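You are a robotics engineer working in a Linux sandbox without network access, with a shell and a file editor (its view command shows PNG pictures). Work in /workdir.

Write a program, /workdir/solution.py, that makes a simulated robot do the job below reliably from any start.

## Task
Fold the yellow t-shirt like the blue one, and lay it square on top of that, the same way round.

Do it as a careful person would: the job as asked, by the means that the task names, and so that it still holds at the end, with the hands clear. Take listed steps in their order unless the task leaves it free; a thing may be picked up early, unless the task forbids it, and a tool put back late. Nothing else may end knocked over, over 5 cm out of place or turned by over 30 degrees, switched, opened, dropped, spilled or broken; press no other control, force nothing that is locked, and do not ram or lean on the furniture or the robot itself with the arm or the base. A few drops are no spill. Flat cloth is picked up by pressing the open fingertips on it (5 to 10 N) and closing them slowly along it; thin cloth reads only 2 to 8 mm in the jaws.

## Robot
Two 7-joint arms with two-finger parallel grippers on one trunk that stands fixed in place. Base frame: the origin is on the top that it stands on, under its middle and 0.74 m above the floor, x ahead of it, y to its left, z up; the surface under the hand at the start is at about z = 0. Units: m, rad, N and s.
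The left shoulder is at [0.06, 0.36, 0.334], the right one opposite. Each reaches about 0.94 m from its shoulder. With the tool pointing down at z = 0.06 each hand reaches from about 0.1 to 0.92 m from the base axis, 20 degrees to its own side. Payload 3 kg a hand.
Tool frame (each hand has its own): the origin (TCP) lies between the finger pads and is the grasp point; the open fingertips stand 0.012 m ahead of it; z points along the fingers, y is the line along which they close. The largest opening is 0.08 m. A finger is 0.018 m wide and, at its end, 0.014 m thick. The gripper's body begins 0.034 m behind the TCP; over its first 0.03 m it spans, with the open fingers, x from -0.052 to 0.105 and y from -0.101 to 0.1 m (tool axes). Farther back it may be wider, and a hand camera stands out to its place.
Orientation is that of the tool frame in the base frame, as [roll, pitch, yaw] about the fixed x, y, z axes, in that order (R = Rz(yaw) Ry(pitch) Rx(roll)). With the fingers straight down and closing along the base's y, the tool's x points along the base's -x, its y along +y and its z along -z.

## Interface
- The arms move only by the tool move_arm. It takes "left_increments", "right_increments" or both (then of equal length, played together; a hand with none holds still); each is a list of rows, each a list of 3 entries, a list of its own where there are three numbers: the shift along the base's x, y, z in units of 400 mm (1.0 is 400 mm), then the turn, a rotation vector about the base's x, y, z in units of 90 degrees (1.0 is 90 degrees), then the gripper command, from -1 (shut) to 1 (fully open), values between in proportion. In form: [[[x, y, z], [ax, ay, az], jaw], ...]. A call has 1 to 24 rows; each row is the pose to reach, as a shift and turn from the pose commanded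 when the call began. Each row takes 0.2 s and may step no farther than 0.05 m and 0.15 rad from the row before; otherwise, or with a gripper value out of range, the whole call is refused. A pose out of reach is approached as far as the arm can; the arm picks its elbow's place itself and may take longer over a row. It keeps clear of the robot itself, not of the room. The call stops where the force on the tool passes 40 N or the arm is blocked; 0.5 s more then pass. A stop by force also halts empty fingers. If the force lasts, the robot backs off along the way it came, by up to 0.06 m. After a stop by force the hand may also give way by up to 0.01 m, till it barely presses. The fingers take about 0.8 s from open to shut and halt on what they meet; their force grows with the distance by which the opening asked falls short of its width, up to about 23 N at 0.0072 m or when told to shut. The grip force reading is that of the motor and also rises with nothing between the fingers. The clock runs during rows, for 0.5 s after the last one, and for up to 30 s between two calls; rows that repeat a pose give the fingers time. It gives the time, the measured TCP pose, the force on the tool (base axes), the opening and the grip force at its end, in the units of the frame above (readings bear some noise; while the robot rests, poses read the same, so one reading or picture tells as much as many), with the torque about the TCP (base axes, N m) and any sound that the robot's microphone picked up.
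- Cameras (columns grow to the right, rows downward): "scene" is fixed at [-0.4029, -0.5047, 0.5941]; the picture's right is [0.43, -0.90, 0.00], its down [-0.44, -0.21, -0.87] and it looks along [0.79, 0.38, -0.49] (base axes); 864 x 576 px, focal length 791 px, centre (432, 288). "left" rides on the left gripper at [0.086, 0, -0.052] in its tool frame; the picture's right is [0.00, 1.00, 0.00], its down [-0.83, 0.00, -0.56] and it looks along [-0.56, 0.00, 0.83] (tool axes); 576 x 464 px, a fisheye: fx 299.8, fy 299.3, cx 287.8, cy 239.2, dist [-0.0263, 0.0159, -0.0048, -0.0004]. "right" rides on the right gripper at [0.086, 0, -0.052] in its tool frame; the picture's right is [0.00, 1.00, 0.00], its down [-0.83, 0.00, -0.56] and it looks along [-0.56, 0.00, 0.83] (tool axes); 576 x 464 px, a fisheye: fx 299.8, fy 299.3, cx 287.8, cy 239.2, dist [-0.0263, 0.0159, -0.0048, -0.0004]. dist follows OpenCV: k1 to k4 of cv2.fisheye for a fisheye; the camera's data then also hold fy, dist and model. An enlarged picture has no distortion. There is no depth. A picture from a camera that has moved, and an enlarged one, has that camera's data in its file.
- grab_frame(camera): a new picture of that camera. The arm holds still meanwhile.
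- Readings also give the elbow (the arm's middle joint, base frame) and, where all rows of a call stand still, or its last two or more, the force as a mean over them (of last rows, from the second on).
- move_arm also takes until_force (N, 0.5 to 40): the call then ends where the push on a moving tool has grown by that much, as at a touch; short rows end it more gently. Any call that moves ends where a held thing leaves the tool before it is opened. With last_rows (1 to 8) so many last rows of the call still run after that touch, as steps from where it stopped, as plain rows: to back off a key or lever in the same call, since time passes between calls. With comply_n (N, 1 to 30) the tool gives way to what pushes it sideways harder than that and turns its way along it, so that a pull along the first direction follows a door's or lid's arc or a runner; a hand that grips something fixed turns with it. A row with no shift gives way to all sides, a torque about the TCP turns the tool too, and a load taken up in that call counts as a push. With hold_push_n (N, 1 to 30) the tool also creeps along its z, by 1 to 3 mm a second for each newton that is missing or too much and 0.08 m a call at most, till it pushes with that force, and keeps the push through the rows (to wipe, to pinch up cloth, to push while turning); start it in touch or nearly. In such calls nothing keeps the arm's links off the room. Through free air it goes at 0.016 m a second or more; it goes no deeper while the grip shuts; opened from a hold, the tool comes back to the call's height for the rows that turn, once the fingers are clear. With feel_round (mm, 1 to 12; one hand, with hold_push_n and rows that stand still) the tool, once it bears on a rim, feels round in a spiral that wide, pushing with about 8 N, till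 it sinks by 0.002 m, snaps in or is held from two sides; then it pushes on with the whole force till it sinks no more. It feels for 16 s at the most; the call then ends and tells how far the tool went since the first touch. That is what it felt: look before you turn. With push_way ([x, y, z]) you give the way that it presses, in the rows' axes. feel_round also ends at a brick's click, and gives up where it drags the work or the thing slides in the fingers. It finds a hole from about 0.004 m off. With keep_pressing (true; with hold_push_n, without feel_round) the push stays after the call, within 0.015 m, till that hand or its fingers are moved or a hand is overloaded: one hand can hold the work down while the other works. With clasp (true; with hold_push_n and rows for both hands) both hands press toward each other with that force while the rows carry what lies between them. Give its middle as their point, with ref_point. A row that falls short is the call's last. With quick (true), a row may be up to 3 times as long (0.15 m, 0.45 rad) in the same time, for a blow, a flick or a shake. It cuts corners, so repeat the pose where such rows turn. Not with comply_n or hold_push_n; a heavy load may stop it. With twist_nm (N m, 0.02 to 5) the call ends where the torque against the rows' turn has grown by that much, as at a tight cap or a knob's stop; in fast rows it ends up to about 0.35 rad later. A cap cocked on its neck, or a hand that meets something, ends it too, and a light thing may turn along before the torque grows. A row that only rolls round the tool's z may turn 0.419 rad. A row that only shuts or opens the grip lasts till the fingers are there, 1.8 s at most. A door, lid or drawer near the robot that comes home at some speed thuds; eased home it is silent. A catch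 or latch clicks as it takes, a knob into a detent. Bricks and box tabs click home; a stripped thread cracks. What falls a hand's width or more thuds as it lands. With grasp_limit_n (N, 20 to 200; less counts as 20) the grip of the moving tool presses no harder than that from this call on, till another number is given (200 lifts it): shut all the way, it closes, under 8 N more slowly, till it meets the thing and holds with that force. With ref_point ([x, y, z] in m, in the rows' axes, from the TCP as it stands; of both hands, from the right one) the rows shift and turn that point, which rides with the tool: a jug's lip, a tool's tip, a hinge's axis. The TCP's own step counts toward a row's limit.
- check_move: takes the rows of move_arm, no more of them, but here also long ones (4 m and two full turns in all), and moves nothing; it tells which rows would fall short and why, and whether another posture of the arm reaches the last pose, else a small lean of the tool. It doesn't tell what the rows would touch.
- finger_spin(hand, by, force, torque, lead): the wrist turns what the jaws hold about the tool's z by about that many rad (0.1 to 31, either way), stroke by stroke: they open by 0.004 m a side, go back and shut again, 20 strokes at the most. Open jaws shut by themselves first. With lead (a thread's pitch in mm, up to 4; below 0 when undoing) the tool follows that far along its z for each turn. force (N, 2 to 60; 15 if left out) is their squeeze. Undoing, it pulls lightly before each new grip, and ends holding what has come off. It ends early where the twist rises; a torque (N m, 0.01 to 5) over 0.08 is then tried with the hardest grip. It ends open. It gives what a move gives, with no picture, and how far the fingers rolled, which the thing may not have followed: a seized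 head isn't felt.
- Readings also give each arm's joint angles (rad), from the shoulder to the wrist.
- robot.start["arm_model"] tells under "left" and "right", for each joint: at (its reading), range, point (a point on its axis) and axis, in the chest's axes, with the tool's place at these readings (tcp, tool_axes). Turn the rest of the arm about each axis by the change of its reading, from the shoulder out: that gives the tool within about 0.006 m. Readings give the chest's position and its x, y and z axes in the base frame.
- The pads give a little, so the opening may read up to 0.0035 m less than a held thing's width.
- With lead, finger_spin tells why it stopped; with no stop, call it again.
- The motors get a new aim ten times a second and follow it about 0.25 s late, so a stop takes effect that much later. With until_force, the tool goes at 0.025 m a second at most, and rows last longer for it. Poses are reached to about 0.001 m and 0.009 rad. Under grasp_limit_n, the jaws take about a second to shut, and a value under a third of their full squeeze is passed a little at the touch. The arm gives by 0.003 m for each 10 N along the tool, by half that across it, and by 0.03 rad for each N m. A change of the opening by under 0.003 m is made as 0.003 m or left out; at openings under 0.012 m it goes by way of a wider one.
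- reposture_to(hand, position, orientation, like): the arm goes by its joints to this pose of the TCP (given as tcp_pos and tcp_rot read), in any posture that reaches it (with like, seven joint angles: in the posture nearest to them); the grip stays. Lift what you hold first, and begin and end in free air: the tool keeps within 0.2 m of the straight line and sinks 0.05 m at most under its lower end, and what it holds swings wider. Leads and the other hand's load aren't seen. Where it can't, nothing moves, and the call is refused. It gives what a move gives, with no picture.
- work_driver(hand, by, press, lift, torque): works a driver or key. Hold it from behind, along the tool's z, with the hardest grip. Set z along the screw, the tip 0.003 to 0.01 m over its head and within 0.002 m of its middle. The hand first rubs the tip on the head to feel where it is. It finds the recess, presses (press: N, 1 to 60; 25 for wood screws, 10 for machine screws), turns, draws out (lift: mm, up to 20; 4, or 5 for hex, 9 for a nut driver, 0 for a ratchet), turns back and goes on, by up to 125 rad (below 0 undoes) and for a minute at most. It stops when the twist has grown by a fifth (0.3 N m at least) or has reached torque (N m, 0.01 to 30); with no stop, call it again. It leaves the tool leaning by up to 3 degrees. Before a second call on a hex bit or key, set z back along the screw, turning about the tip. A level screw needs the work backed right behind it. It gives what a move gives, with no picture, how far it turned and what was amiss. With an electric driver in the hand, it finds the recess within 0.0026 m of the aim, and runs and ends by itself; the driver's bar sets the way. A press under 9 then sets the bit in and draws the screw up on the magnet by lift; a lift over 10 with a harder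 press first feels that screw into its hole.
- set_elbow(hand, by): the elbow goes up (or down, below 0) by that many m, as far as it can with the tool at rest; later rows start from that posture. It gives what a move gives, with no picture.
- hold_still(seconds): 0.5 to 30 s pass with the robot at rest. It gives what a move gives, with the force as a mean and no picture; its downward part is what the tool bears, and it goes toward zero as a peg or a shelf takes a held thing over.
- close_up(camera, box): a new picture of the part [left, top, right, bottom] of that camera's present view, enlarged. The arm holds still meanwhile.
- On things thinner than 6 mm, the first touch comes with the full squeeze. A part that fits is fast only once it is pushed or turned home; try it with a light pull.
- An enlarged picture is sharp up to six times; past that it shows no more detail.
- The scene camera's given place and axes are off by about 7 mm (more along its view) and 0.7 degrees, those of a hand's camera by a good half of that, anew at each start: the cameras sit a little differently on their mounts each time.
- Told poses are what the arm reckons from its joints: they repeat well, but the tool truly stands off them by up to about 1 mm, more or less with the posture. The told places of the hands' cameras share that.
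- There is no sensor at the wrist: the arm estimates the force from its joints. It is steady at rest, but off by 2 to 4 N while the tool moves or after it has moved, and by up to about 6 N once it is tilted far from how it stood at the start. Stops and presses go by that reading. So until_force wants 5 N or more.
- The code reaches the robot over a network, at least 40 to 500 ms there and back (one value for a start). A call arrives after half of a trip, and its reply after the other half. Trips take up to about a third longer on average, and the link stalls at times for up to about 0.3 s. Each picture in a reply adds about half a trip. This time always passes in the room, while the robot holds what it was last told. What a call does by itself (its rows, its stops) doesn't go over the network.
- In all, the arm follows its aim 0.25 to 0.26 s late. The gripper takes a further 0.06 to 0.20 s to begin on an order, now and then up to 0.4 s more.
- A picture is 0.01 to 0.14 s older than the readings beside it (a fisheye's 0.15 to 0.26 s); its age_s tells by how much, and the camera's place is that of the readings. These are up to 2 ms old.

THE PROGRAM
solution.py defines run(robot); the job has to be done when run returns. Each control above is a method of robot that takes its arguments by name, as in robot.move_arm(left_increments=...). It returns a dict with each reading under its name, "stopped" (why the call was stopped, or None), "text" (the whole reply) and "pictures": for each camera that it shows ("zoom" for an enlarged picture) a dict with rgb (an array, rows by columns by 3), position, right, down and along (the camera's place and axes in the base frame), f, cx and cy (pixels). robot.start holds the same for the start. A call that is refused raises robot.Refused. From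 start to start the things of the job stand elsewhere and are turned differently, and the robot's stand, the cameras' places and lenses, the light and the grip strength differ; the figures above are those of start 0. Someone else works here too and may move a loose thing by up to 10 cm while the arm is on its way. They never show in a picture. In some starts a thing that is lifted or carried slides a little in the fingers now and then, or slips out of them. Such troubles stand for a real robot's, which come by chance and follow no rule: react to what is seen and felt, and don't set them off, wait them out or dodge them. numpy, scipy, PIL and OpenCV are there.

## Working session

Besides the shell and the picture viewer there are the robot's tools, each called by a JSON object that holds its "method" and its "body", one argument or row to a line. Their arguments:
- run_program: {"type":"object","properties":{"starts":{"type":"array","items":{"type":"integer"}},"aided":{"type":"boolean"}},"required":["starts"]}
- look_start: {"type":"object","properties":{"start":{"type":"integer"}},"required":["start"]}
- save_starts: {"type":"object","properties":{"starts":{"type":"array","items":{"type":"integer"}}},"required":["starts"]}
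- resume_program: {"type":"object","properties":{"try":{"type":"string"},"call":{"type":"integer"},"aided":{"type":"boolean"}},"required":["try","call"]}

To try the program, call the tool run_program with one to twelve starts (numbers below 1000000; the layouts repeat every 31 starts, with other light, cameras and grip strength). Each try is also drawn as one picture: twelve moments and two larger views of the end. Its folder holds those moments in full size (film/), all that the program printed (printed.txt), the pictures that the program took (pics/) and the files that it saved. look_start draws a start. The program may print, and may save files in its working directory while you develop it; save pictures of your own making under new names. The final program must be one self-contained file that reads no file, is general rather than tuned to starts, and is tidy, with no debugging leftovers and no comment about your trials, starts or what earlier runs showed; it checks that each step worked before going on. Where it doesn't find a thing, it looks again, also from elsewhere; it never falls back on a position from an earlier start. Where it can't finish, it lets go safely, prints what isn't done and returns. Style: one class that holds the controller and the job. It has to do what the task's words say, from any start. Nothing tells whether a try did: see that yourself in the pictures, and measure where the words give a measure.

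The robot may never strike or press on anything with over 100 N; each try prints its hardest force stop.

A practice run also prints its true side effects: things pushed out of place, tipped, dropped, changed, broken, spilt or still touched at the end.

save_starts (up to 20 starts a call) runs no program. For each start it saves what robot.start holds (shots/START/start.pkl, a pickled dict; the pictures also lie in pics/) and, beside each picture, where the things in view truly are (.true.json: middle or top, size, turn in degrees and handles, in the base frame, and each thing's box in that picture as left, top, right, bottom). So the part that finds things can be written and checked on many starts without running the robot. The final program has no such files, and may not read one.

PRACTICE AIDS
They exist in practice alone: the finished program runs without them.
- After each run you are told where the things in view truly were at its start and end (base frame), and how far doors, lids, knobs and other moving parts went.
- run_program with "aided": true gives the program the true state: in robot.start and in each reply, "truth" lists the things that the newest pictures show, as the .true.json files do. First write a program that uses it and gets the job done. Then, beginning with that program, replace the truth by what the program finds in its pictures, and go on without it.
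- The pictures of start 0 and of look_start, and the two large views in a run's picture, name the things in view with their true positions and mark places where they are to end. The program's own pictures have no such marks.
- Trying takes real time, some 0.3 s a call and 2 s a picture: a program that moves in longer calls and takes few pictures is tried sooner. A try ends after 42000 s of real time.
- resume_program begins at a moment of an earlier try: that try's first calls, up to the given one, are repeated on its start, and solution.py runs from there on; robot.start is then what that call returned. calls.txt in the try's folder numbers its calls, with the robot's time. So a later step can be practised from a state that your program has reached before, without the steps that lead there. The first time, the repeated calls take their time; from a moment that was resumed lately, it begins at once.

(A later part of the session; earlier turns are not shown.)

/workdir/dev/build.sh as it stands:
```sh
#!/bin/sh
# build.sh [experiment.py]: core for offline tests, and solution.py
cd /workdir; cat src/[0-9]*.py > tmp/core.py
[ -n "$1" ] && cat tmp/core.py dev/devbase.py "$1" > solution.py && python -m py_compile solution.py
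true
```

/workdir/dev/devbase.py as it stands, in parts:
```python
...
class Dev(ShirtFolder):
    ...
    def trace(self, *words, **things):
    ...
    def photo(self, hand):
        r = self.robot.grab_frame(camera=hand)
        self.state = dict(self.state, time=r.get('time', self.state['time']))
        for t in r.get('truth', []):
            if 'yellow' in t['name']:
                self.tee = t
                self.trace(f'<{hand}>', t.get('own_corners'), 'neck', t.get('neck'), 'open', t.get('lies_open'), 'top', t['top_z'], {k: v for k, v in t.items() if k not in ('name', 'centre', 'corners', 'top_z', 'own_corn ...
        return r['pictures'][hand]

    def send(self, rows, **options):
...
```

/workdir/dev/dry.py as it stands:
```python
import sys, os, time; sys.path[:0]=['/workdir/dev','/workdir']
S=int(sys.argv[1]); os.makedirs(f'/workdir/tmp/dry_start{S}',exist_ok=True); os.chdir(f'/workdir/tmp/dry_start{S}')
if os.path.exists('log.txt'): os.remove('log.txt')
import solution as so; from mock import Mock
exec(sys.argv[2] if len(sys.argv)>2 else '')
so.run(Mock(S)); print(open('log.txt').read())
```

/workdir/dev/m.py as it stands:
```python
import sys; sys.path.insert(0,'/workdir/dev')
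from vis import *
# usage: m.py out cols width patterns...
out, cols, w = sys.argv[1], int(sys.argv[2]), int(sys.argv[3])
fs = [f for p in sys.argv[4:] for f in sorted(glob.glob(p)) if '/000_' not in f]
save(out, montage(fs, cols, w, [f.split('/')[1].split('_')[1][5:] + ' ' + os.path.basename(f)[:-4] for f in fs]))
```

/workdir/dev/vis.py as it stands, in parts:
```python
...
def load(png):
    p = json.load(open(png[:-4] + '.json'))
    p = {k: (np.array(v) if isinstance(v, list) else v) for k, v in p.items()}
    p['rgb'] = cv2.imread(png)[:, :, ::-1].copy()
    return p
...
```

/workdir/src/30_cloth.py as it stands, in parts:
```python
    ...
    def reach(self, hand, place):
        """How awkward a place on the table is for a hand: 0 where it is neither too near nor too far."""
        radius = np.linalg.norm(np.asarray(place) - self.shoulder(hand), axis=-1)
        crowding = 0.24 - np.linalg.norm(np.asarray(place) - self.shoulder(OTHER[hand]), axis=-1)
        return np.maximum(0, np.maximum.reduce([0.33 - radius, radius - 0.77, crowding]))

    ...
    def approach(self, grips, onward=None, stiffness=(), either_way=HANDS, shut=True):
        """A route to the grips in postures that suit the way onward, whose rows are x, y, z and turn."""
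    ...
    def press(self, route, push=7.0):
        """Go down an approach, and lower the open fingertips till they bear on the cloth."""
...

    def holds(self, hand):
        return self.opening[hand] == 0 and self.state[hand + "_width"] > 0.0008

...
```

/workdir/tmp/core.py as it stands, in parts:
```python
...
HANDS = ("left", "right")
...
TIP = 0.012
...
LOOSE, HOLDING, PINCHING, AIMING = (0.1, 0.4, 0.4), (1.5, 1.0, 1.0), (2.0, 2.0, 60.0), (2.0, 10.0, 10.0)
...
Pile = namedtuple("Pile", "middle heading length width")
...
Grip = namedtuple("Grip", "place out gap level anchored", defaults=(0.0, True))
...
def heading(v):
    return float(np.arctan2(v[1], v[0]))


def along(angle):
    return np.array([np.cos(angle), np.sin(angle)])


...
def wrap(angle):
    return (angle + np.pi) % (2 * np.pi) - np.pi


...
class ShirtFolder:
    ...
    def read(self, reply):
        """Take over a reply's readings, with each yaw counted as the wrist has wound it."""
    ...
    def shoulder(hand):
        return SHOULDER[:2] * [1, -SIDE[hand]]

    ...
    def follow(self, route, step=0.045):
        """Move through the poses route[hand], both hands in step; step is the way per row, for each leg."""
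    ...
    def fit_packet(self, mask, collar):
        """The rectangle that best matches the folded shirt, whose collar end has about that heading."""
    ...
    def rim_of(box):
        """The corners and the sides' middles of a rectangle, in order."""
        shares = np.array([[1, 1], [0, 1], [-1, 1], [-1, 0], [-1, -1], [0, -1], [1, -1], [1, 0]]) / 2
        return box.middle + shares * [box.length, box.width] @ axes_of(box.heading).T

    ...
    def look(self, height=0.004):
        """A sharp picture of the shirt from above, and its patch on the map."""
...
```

View /workdir/tmp/m.png

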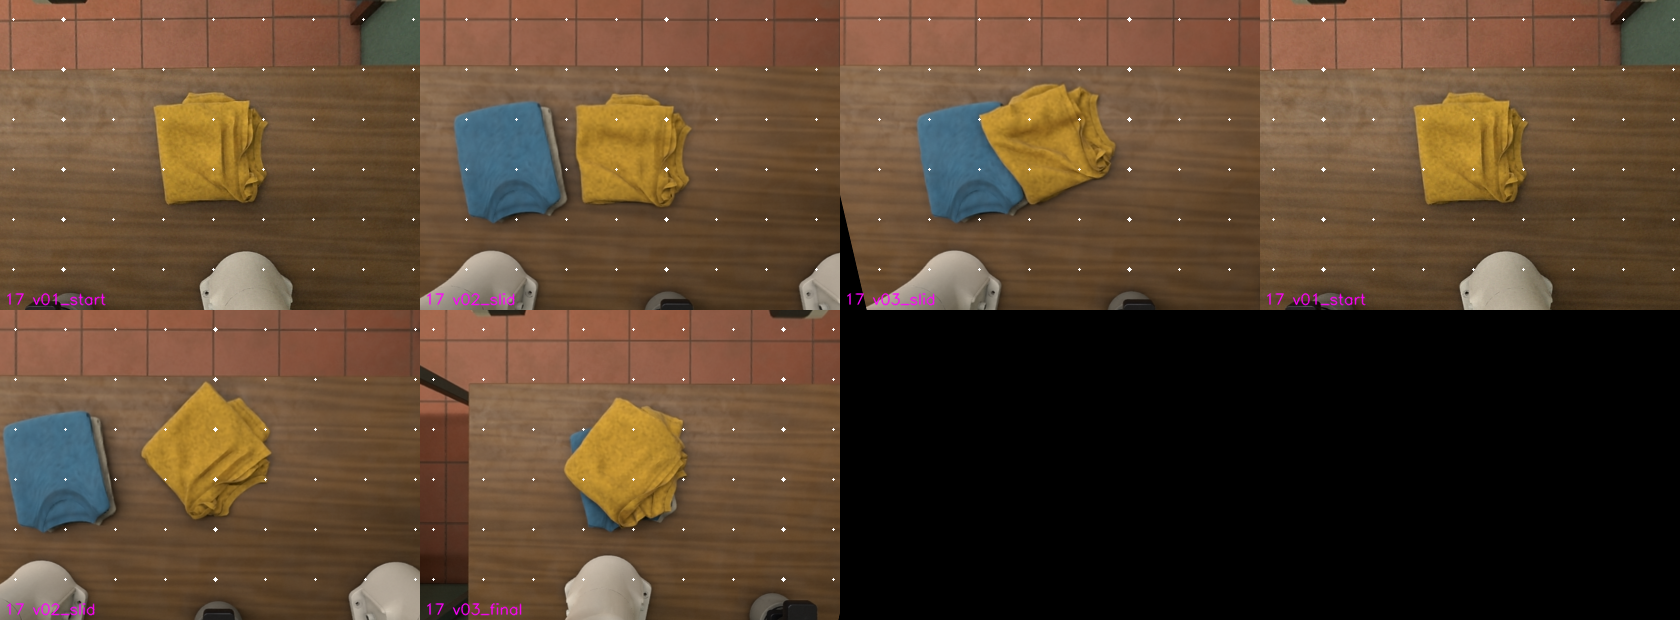

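```bash
cd /workdir && tail -5 runs/018_start17/calls.txt | cut -c1-200; python - <<'E'
import json,glob
t=json.load(open(glob.glob('/workdir/shots/17/pics/*scene.true.json')[0]))
print(json.dumps(t)[:1500])
E
python - <<'E'
import re
p='/workdir/src/30_cloth.py'; s=open(p).read()
s=s.replace('''    def holds(self, hand):''','''    def slide(self, box, goal, level, push):
        """Set a hand's open fingertips on the packet, and slide and turn it from where it lies to a goal."""
        turn = wrap(goal.heading - box.heading)
        way = [(*(box.middle + share * (goal.middle - box.middle)), level + TIP, share * turn) for share in (0.5, 1)]
        hand = min(HANDS, key=lambda h: sum(self.reach(h, row[:2]) for row in [box.middle, *way]))
        arm = (box.middle + goal.middle) / 2 - self.shoulder(hand)
        grip = Grip(box.middle, along(heading(arm) + np.pi / 2 - turn / 2), 0.08, level)
        route = self.approach({hand: grip}, {hand: way}, [PINCHING] * 2, shut=False)
        self.press(route, push)
        poses = route[hand][3:]
        poses[:, 2] = self.pose[hand][2]
        self.follow({hand: poses}, 0.02)
        self.trace("state")
        self.shirt_at = goal.middle

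    def holds(self, hand):''')
open(p,'w').write(s)
p='/workdir/dev/devbase.py'; s=open(p).read()
s=s.replace('''        return r['pictures'][hand]
''','''            elif 'folded' in t['name'] and getattr(self, 'late', False):
                self.trace('   ', t['name'], t['centre'], {k: v for k, v in t.items() if 'deg' in k or 'turn' in k or 'yaw' in k})
        return r['pictures'][hand]
''')
open(p,'w').write(s)
E
cat > dev/e11.py <<'E'


class X(Dev):
    late = True

    def packet(self, tag, collar, height=0.012):
        pic, mask = self.look(height)
        box = self.fit_packet(ndimage.binary_opening(mask, iterations=8), collar)
        self.trace(tag, middle=box.middle, heading=box.heading, size=np.array(box[2:]), lines=[self.rim_of(box), self.rim_of(self.pile)])
        return box

    def job(self):
        self.walls = np.array([-0.215, 1, -0.75, 0.682]); self.table = np.array([0.51, -0.73, 0.662])
        self.pile = pile = Pile(np.array([0.315, 0.307]), -2.948, 0.212, 0.175)
        self.shirt_at = pile.middle
        box = self.packet('start', -2.25, 0.05)
        self.slide(box, pile, 0.046, 4.0)
        box = self.packet('turned', pile.heading, 0.05)
        self.slide(box, box._replace(middle=box.middle + [0.03, -0.02]), 0.046, 4.0)
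        box = self.packet('shifted', pile.heading, 0.05)
        self.slide(box, pile, 0.046, 7.0)
        box = self.packet('back', pile.heading, 0.05)


def run(robot):
    x = X(robot)
    try:
        x.job()
    except Trouble as e:
        x.trace('state', 'TROUBLE', e)
        print('trouble', e)
E
dev/build.sh dev/e11.py && python dev/dry.py 17 'import synth2; synth2.install(so); so.AT=[.315,.3]' | cut -c1-250 | grep -v press
```

```text
138 351.0 s move_arm
139 354.2 s move_arm
140 357.8 s move_arm
141 358.2 s close_up
142 358.7 s grab_frame
{"time_s": 0.0, "things": [{"name": "yellow t-shirt", "centre": [0.283, -0.086, 0.022], "corners": [[0.39, -0.054, 0.015], [0.266, 0.008, 0.017], [0.182, -0.132, 0.011], [0.354, -0.194, 0.005]], "top_z": 0.065, "own_corners": [[0.33, -0.056, 0.003], [0.28, -0.092, 0.002], [0.242, -0.029, 0.001], [0.342, -0.194, 0.002]], "lies_open": 0.22, "neck": [0.242, -0.127, 0.002], "box": [401, 351, 529, 452]}, {"name": "folded blue t-shirt", "centre": [0.31, 0.314, 0.031], "size": [0.189, 0.229, 0.021], "yaw": 100.0, "tilt": 0, "foot_top_z": [0.021, 0.042], "box": [686, 406, 791, 458]}, {"name": "folded white t-shirt", "centre": [0.3, 0.302, 0.01], "size": [0.189, 0.229, 0.021], "yaw": 98.0, "tilt": 0, "foot_top_z": [-0.002, 0.022], "box": [664, 428, 780, 463]}]}
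   0.0     0 plan cost=0.036 worst=0.0
   2.9     0 start middle=[0.315 0.3  ] heading=-1.572 size=[0.212 0.182]
   2.9     0 plan cost=0.092 worst=0.0
  20.6     0 state l:[ 0.36   0.3    0.52   0.001  0.349 -0.001] F[0, 0, 0] w=0.004 q=[0.3, -0.5, -0.1, 2.1, 0.0, 1.9, 0.2] r:[ 0.315  0.307  0.051  0.516 -0.     0.   ] F[0, 0, 0] w=0.004 q=[0.9, 0.9, 0.4, 1.5, -0.4, 0.8, 0.9]
  20.6     0 plan cost=0.068 worst=0.0
  25.1     0 turned middle=[0.315 0.306] heading=-3.143 size=[0.182 0.212]
  25.1     0 plan cost=0.076 worst=0.0
  41.2     0 state l:[ 0.36   0.307  0.52  -0.     0.35  -0.   ] F[0, 0, 0] w=0.004 q=[0.3, -0.5, -0.1, 2.1, 0.0, 2.0, 0.2] r:[ 0.345  0.286  0.051  1.18  -0.     0.   ] F[0, 0, 0] w=0.004 q=[0.8, 0.9, 0.5, 1.5, -0.5, 0.8, 0.2]
  41.2     0 plan cost=0.068 worst=0.0
  45.7     0 shifted middle=[0.345 0.286] heading=-3.143 size=[0.182 0.212]
  45.7     0 plan cost=0.076 worst=0.0
  61.8     0 state l:[ 0.375  0.286  0.52  -0.     0.35  -0.   ] F[0, 0, 0] w=0.004 q=[0.3, -0.5, -0.1, 2.0, 0.0, 1.9, 0.2] r:[ 0.315  0.307  0.045  1.278 -0.    -0.   ] F[0, 0, 0] w=0.004 q=[0.8, 1.0, 0.5, 1.4, -0.6, 0.9, 0.2]
  61.8     0 plan cost=0.068 worst=0.0
  66.3     0 back middle=[0.315 0.306] heading=-3.143 size=[0.182 0.212]
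```

{"method": "resume_program", "body": {
  "try": "018_start17",
  "call": 142,
  "aided": true
}}

```text
start 17: the program ran to its end; ended at 410 s after 25 calls; force stops 0; side effects: none; picture: runs/020_start17/film.png
truly, at the start (base frame, m): yellow t-shirt middle [0.283, -0.086, 0.022], its own corners (two of the hem, then the upper outer ends) [[0.33, -0.056, 0.003], [0.28, -0.092, 0.002], [0.242, -0.029, 0.001], [0.342, -0.194, 0.002]], the middle of its top edge [0.242, -0.127, 0.002], 22% lying open; folded blue t-shirt middle [0.31, 0.314, 0.031], turned 100.0 degrees; folded white t-shirt middle [0.3, 0.302, 0.01], turned 98.0 degrees
truly, at the end (base frame, m): yellow t-shirt middle [0.339, 0.296, 0.044], its own corners (two of the hem, then the upper outer ends) [[0.216, 0.35, 0.055], [0.273, 0.207, 0.033], [0.367, 0.169, 0.001], [0.345, 0.246, 0.048]], the middle of its top edge [0.242, 0.24, 0.043], 31% lying open
```

```bash
cd /workdir; cat runs/020_start17/log.txt | cut -c1-260 ; python dev/m.py tmp/m.png 2 630 'runs/020_start17/v*.png'
```

```text
 358.7     0 plan cost=0.02 worst=0.0
 361.2     3 <left> [[0.21, 0.299, 0.057], [0.359, 0.207, 0.026], [0.411, 0.201, 0.001], [0.383, 0.281, 0.049]] neck [0.284, 0.217, 0.032] open 0.31 top 0.074 
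 361.2     3 look
 361.2     3 start middle=[0.334 0.307] heading=-2.22 size=[0.194 0.209]
 361.2     3 plan cost=0.084 worst=0.0
 370.2    32 press z=[61.2] push=[3.9]
 372.3    58 state l:[ 0.36   0.307  0.52  -0.004  0.354  0.   ] F[1.9, -0.2, -0.5] w=0.0796 q=[0.2, -0.5, -0.1, 2.1, 0.0, 2.0, 0.2] r:[0.316 0.307 0.061 0.836 0.    0.004] F[0.8, -0.5, 2.7] w=0.0781 q=[0.9, 0.9, 0.4, 1.5, -0.5, 0.9, 0.6]
 372.3    58 plan cost=0.068 worst=0.0
 377.0    76 <left> [[0.204, 0.349, 0.057], [0.286, 0.208, 0.035], [0.371, 0.176, 0.001], [0.348, 0.256, 0.049]] neck [0.244, 0.237, 0.043] open 0.31 top 0.077 
 377.0    76 look
 377.0    76 turned middle=[0.323 0.302] heading=-2.642 size=[0.196 0.217]
 377.0    76 plan cost=0.076 worst=0.0
 386.0    99 press z=[61.] push=[3.8]
 387.2   115 state l:[ 0.36   0.307  0.52   0.006  0.346 -0.   ] F[0.5, -0.6, -1.2] w=0.0796 q=[0.2, -0.5, -0.1, 2.1, 0.0, 1.9, 0.2] r:[0.352 0.282 0.06  1.173 0.002 0.006] F[-3.2, 2.3, 3.8] w=0.0781 q=[0.8, 0.9, 0.5, 1.5, -0.5, 0.8, 0.2]
 387.2   115 plan cost=0.068 worst=0.0
 391.9   132 <left> [[0.227, 0.335, 0.057], [0.303, 0.19, 0.026], [0.372, 0.176, 0.001], [0.371, 0.241, 0.041]] neck [0.256, 0.224, 0.043] open 0.3 top 0.075 
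 391.9   132 look
 391.9   132 shifted middle=[0.341 0.291] heading=-2.714 size=[0.198 0.202]
 391.9   132 plan cost=0.076 worst=0.0
 401.9   152 press z=[60.9] push=[4.6]
 403.1   163 press z=[60.7] push=[5.4]
 404.4   178 state l:[ 0.383  0.282  0.52  -0.004  0.345 -0.001] F[1.1, 0.3, -1.1] w=0.0796 q=[0.3, -0.5, -0.1, 2.0, 0.1, 1.9, 0.2] r:[ 0.316  0.306  0.061  1.069 -0.003 -0.006] F[1.4, -0.1, 2.1] w=0.0781 q=[0.8, 0.9, 0.5, 1.5, -0.5, 0.9, 0.4]
 404.4   178 plan cost=0.068 worst=0.0
 409.0   196 <left> [[0.216, 0.35, 0.055], [0.273, 0.207, 0.033], [0.367, 0.169, 0.001], [0.345, 0.246, 0.048]] neck [0.242, 0.24, 0.043] open 0.31 top 0.078 
 409.0   196 look
 409.0   196 back middle=[0.33  0.296] heading=-2.828 size=[0.198 0.205]
```

View /workdir/tmp/m.png

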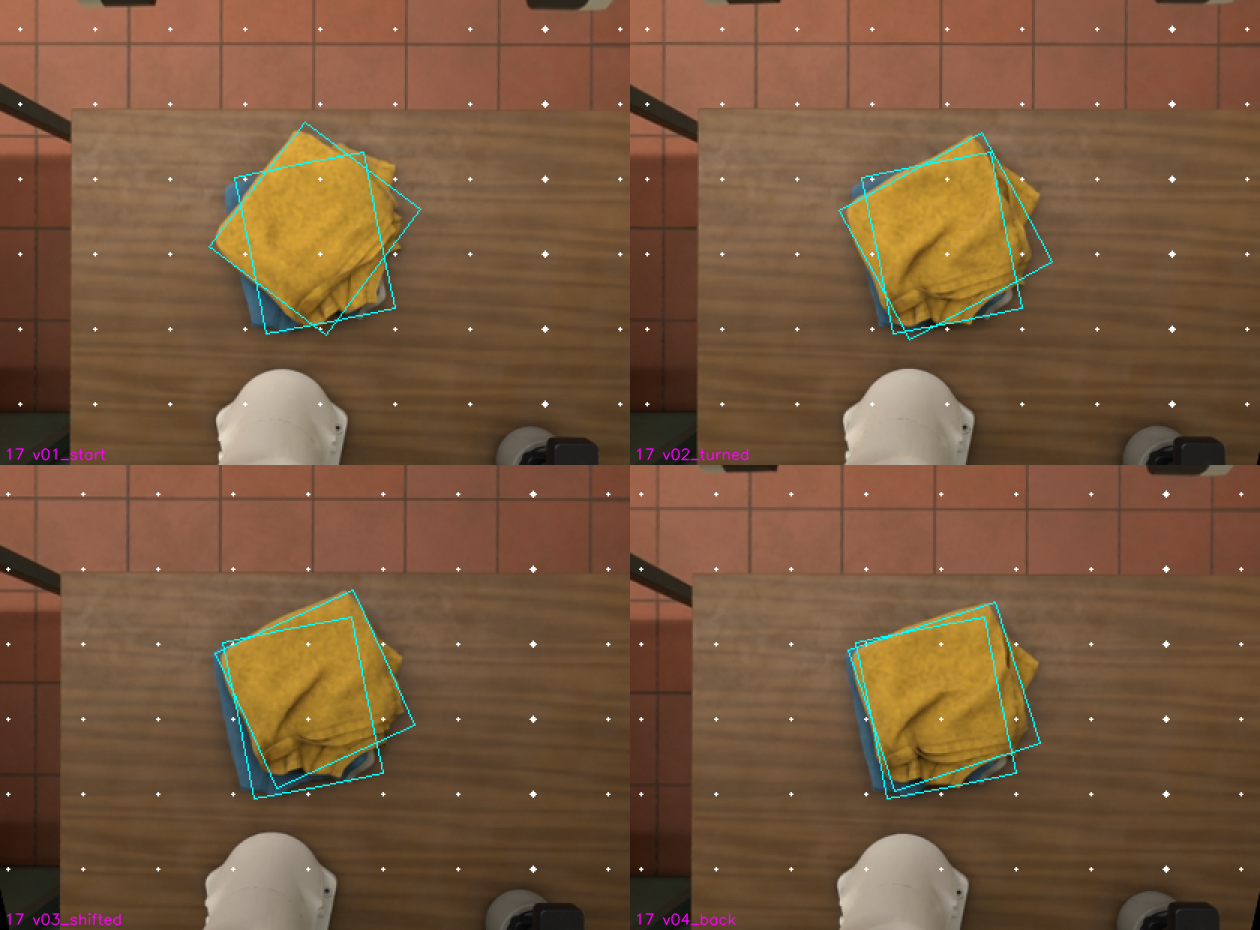

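```bash
cd /workdir
ls runs/011_start16 runs/012_start16; python dev/m.py tmp/m.png 4 420 'runs/01[12]_start*/v*open_out.png'; cat dev/e7.py; cat dev/vis.py; cat dev/m.py
```

```text
runs/011_start16:
calls.txt
film
film.png
log.txt
pics
printed.txt
solution.py
v01_heap.png
v02_hang.png
v03_tip.png
v04_hang.png
v05_tip.png
v06_diag.png
v07_grips.png

runs/012_start16:
calls.txt
film
film.png
log.txt
pics
printed.txt
solution.py
v01_tip.png
v02_tip.png
v03_open_out.png
v04_lie.png
v05_grips.png


class X(Dev):
    def transfer(self, collar_way, collar_up):
        pic, mask = self.look(0.015)
        self.shot('packet', self.view)
        pts = MAP[mask]
        angle = np.radians(cv2.minAreaRect(pts.astype(np.float32))[2])
        e = max((along(angle + k * np.pi / 2) for k in range(4)), key=lambda w: -w @ collar_way)
        ac = e[::-1] * [-1, 1]
        d, s = np.percentile(pts @ e, [0.5, 99.5]), np.percentile(pts @ ac, [1, 99])
        self.trace('packet', size=np.array([d[1] - d[0], s[1] - s[0]]))
        p = (d[1] - 0.018) * e + s.mean() * ac
        pile = self.pile; u = -along(pile.heading)
        end = pile.middle + (0.107 - 0.04) * u
        hand = min(HANDS, key=lambda h: self.reach(h, p) + self.reach(h, end) + self.reach(h, end - 0.2 * u))
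        turn = wrap(heading(u) - heading(e if collar_up else -e))
        way = [(*(p - 0.1 * e), 0.14, 0), (*(p - 0.17 * e), 0.27, 0), (*(end - 0.21 * u), 0.29, turn), (*(end - 0.21 * u), 0.245, turn), (*(end - 0.16 * u), 0.215, turn), (*(end - 0.03 * u), 0.085, turn), (*end, 0.066, turn)]
        o = OTHER[hand]
        self.go({o: [self.at(o, (0.3, np.clip(SIDE[o] * 0.62, self.table[1] + .15, self.table[2] - .15)), 0.5)]}, [LOOSE])
        route = self.take({hand: Grip(p, e, 0.05, 0.005)}, {hand: way}, [HOLDING] * 7)
        self.set_down(route)
        self.shirt_at = pile.middle
        self.look(0.055); self.shot('final', self.view)

    def job(self):
        self.survey()
        self.open_out(self.shake_out())
        self.finish()

    def finish(self):
        down = self.fold_far_side(*self.lay_flat())
        self.transfer(*self.fold_in_half(down))


def run(robot):
    x = X(robot)
    try:
        x.job()
    except Trouble as e:
        x.trace('state', 'TROUBLE', e)
        print('trouble', e)
import cv2, json, pickle, glob, os, sys
import numpy as np
def load(png):
    p = json.load(open(png[:-4] + '.json'))
    p = {k: (np.array(v) if isinstance(v, list) else v) for k, v in p.items()}
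    p['rgb'] = cv2.imread(png)[:, :, ::-1].copy()
    return p
def project(p, P):
    d = np.asarray(P, float) - p['position']
    x, y, z = d @ p['right'], d @ p['down'], d @ p['along']
    if p.get('model') == 'fisheye':
        r = np.hypot(x, y) + 1e-12
        th = np.arctan2(r, z); k = p['dist']
        td = th * (1 + k[0] * th**2 + k[1] * th**4 + k[2] * th**6 + k[3] * th**8)
        u, v = p['f'] * td * x / r + p['cx'], p['fy'] * td * y / r + p['cy']
        bad = th > 1.2
    else:
        u, v = p['f'] * x / z + p['cx'], p['f'] * y / z + p['cy']; bad = z <= 0
    return np.where(bad, -1e4, u), np.where(bad, -1e4, v)
def ortho(p, z=0.0, xr=(-0.2, 0.85), yr=(-0.9, 0.9), res=0.002, grid=True):
    xs = np.arange(xr[1], xr[0], -res); ys = np.arange(yr[1], yr[0], -res)
    X, Y = np.meshgrid(xs, ys, indexing='ij')
    u, v = project(p, np.stack([X, Y, np.full_like(X, z)], -1))
    im = cv2.remap(p['rgb'], (u - .5).astype(np.float32), (v - .5).astype(np.float32), cv2.INTER_LINEAR)
    if grid:
        for x in np.arange(np.ceil(xr[0] * 10) / 10, xr[1], 0.1):
            for y in np.arange(np.ceil(yr[0] * 10) / 10, yr[1], 0.1):
                cv2.circle(im, (int(round((yr[1] - y) / res)), int(round((xr[1] - x) / res))), 1, (255, 255, 255), -1)
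            cv2.putText(im, f'{x:.1f}', (2, int((xr[1] - x) / res) + 4), 0, 0.4, (0, 255, 255), 1)
        for y in np.arange(np.ceil(yr[0] * 10) / 10, yr[1], 0.1):
            cv2.putText(im, f'{y:.1f}', (int((yr[1] - y) / res) - 12, 12), 0, 0.4, (0, 255, 255), 1)
    return im
def save(name, rgb): cv2.imwrite(name, np.ascontiguousarray(rgb[:, :, ::-1]))
def montage(ims, cols, w=None, labels=None):
    out = []
    H = None
    for i, im in enumerate(ims):
        if isinstance(im, str):
            lab = os.path.basename(im)[:-4]; im = cv2.imread(im)[:, :, ::-1]
        else: lab = ''
        if labels: lab = labels[i]
        if w: im = cv2.resize(im, (w, int(im.shape[0] * w / im.shape[1])), interpolation=cv2.INTER_AREA)
        im = np.ascontiguousarray(im)
        cv2.putText(im, lab, (4, im.shape[0] - 6), 0, 0.5, (255, 0, 255), 1, cv2.LINE_AA)
        out.append(im)
    H = max(i.shape[0] for i in out); W = max(i.shape[1] for i in out)
    out = [np.pad(i, ((0, H - i.shape[0]), (0, W - i.shape[1]), (0, 0))) for i in out]
    while len(out) % cols: out.append(np.zeros_like(out[0]))
    return np.vstack([np.hstack(out[i:i + cols]) for i in range(0, len(out), cols)])
import sys; sys.path.insert(0,'/workdir/dev')
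from vis import *
# usage: m.py out cols width patterns...
out, cols, w = sys.argv[1], int(sys.argv[2]), int(sys.argv[3])
fs = [f for p in sys.argv[4:] for f in sorted(glob.glob(p)) if '/000_' not in f]
save(out, montage(fs, cols, w, [f.split('/')[1].split('_')[1][5:] + ' ' + os.path.basename(f)[:-4] for f in fs]))
```

View /workdir/tmp/m.png

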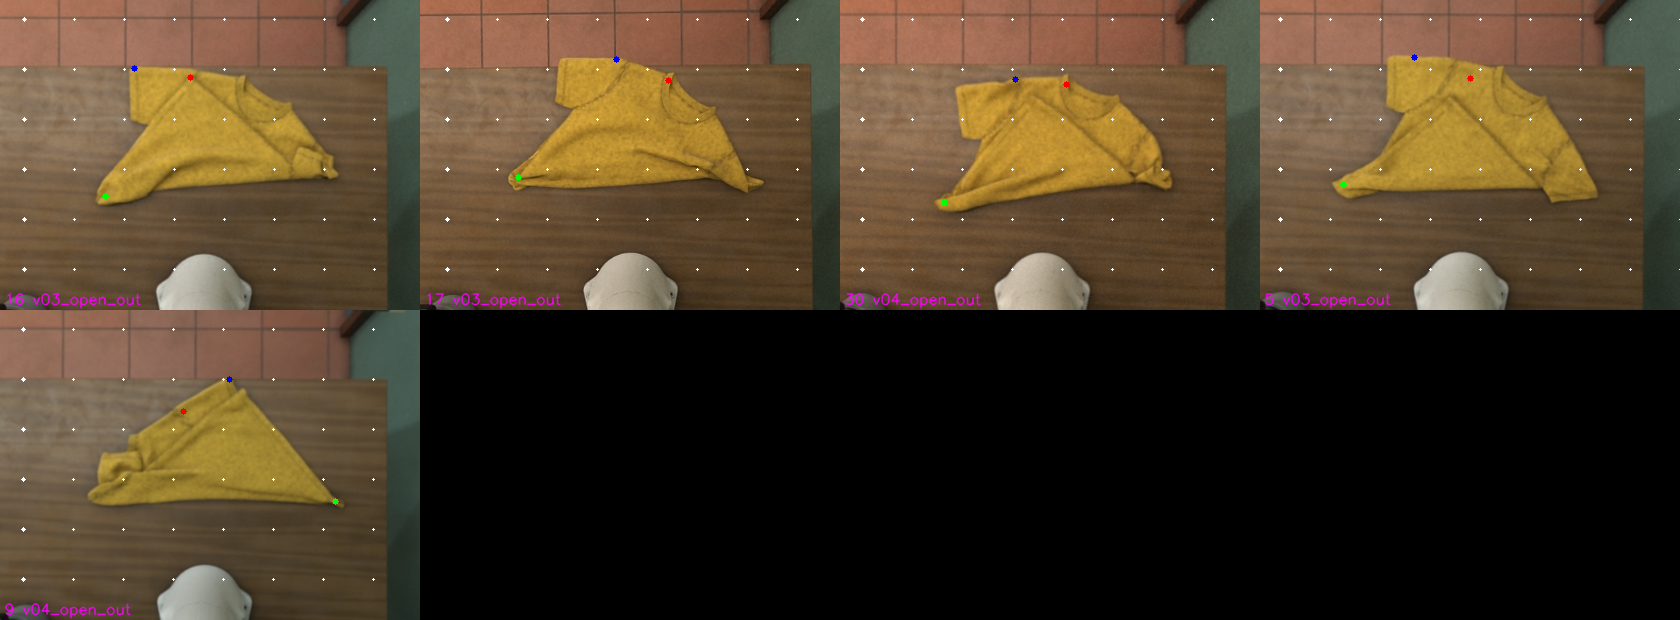

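```bash
cd /workdir && ls runs/014_start17 runs/015_start5 | grep v; python dev/m.py tmp/m.png 3 560 'runs/014_start17/v*.png' 'runs/015_start5/v0[1-5]*.png'; cut -c1-210 runs/014_start17/log.txt | grep -v "plan \|press " | head -40
```

```text
v01_lie.png
v02_fold.png
v03_over.png
v04_tuck.png
v05_over.png
v06_half.png
v01_lie.png
v02_fold.png
v03_over.png
v04_tuck.png
v05_over.png
v06_half1.png
v07_packet.png
v08_final.png
 199.8     3 <left> [[0.256, -0.17, 0.005], [0.433, -0.166, 0.004], [0.529, -0.473, -0.056], [0.406, -0.472, 0.012]] neck [0.352, -0.583, 0.002] open 0.68 top 0.026 
 199.8     4 <right> [[0.256, -0.17, 0.005], [0.433, -0.166, 0.004], [0.529, -0.473, -0.056], [0.406, -0.472, 0.012]] neck [0.352, -0.583, 0.002] open 0.68 top 0.026 
 199.8     4 floor match=0.6679999828338623
 199.8     4 pile ends=[0.008 0.023]
 199.8     4 pile ends=[0.007 0.022]
 199.8     4 survey table=[ 0.51  -0.73   0.662] walls=[-0.215  1.    -0.75   0.682] pile=Pile(middle=array([0.314, 0.306]), heading=np.float64(-2.9656531798606345), length=0.21266551315784454, width=0.17547093
 203.2     8 <right> [[0.256, -0.17, 0.005], [0.433, -0.166, 0.004], [0.529, -0.473, -0.056], [0.406, -0.472, 0.012]] neck [0.352, -0.583, 0.002] open 0.68 top 0.026 
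 203.2     8 look
 203.2     9 fits costs=[np.float64(1.92), np.float64(0.66)]
 203.2     9 lie shape=[ 0.08   0.124  0.139  0.118  0.421  0.43  -0.122  0.505]
 203.2     9 fold
 216.3    73 pinched l:[ 0.439 -0.183  0.015 -1.465  0.     0.006] F[1.1, 0.4, 4.1] w=0.0023 q=[0.7, 0.8, 0.3, 1.7, -0.4, 0.6, -0.3] r:[ 0.472 -0.515  0.015  1.688  0.005 -0.006] F[1.3, -0.7, 3.7] w=0.002 q=[-0
 225.1   117 <right> [[0.251, -0.173, 0.005], [0.404, -0.175, 0.009], [0.5, -0.514, 0.004], [0.404, -0.472, 0.011]] neck [0.358, -0.583, 0.002] open 0.57 top 0.029 
 225.1   117 look
 225.1   117 over over=0.056
 225.1   117 tuck
 241.8   208 pinched l:[ 0.381  0.339  0.52  -0.004  0.354 -0.004] F[0.7, -1.7, -1.8] w=0.0799 q=[0.2, -0.5, -0.1, 2.0, -0.0, 1.9, 0.1] r:[ 0.472 -0.506  0.015  1.685  0.    -0.009] F[1.5, -1.1, 6.6] w=0.0058 q
 251.9   278 <right> [[0.251, -0.172, 0.005], [0.416, -0.183, 0.009], [0.415, -0.538, 0.016], [0.383, -0.477, 0.008]] neck [0.332, -0.584, 0.002] open 0.53 top 0.034 
 251.9   278 look
 251.9   278 over over=0.009
 255.1   282 <right> [[0.251, -0.172, 0.005], [0.416, -0.183, 0.009], [0.415, -0.538, 0.016], [0.383, -0.477, 0.008]] neck [0.332, -0.584, 0.002] open 0.53 top 0.034 
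 255.1   282 look
 255.1   282 half neck_first=False pull=0.216 length=0.416 edges=[0.233 0.382] ends=[0.215 0.396]
 255.1   283   faults [(1, 'l.lag', 0.006), (2, 'arms', 0.008), (3, 'arms', 0.007), (8, 'arms', 0.007), (9, 'arms', 0.012)] {'left': [[0.32, 0.06, 0.31, -0.06, 0.32, -0.01], [0.25, -0.34, 0.03, -0.18, -0.03, -0
 274.6   338 pinched l:[ 0.248 -0.217  0.018 -3.116  0.201  0.009] F[-0.3, 4.2, 8.2] w=0.0063 q=[1.4, 0.7, -0.1, 2.0, -0.3, 0.4, -1.6] r:[ 0.398 -0.205  0.018  3.151 -0.464  0.006] F[-2.2, 2.1, 6.7] w=0.0043 q=
 284.8   426 short time: 284.8
left_tcp_pos: [0.2569, -0.3764, 0.0611]
left_tcp_rot: [2.892, -0.178, 0.087]
left_ft_force: [0.3, -0.3, -0.4]
left_ft_torque: [0.03, -0.02, 0.03]
left_width: 0.0247
left_grip_force: 0.1
left_joint angles: [1.429, 0.918, -0.131, 1.482, -0.082, 0.476, -1.644]
left_elbow: [0.1131, 0.0642, 0.461]
left hand out of reach, approached as far as the arm can: row 1 (row 1: the arm would meet the
 284.8   426 state TROUBLE a hand fell short of its way l:[ 0.257 -0.376  0.061 -3.055  0.178  0.25 ] F[0.3, -0.3, -0.4] w=0.0247 q=[1.4, 0.9, -0.1, 1.5, -0.1, 0.5, -1.6] r:[ 0.405 -0.367  0.08   3.177 -0.407  
```

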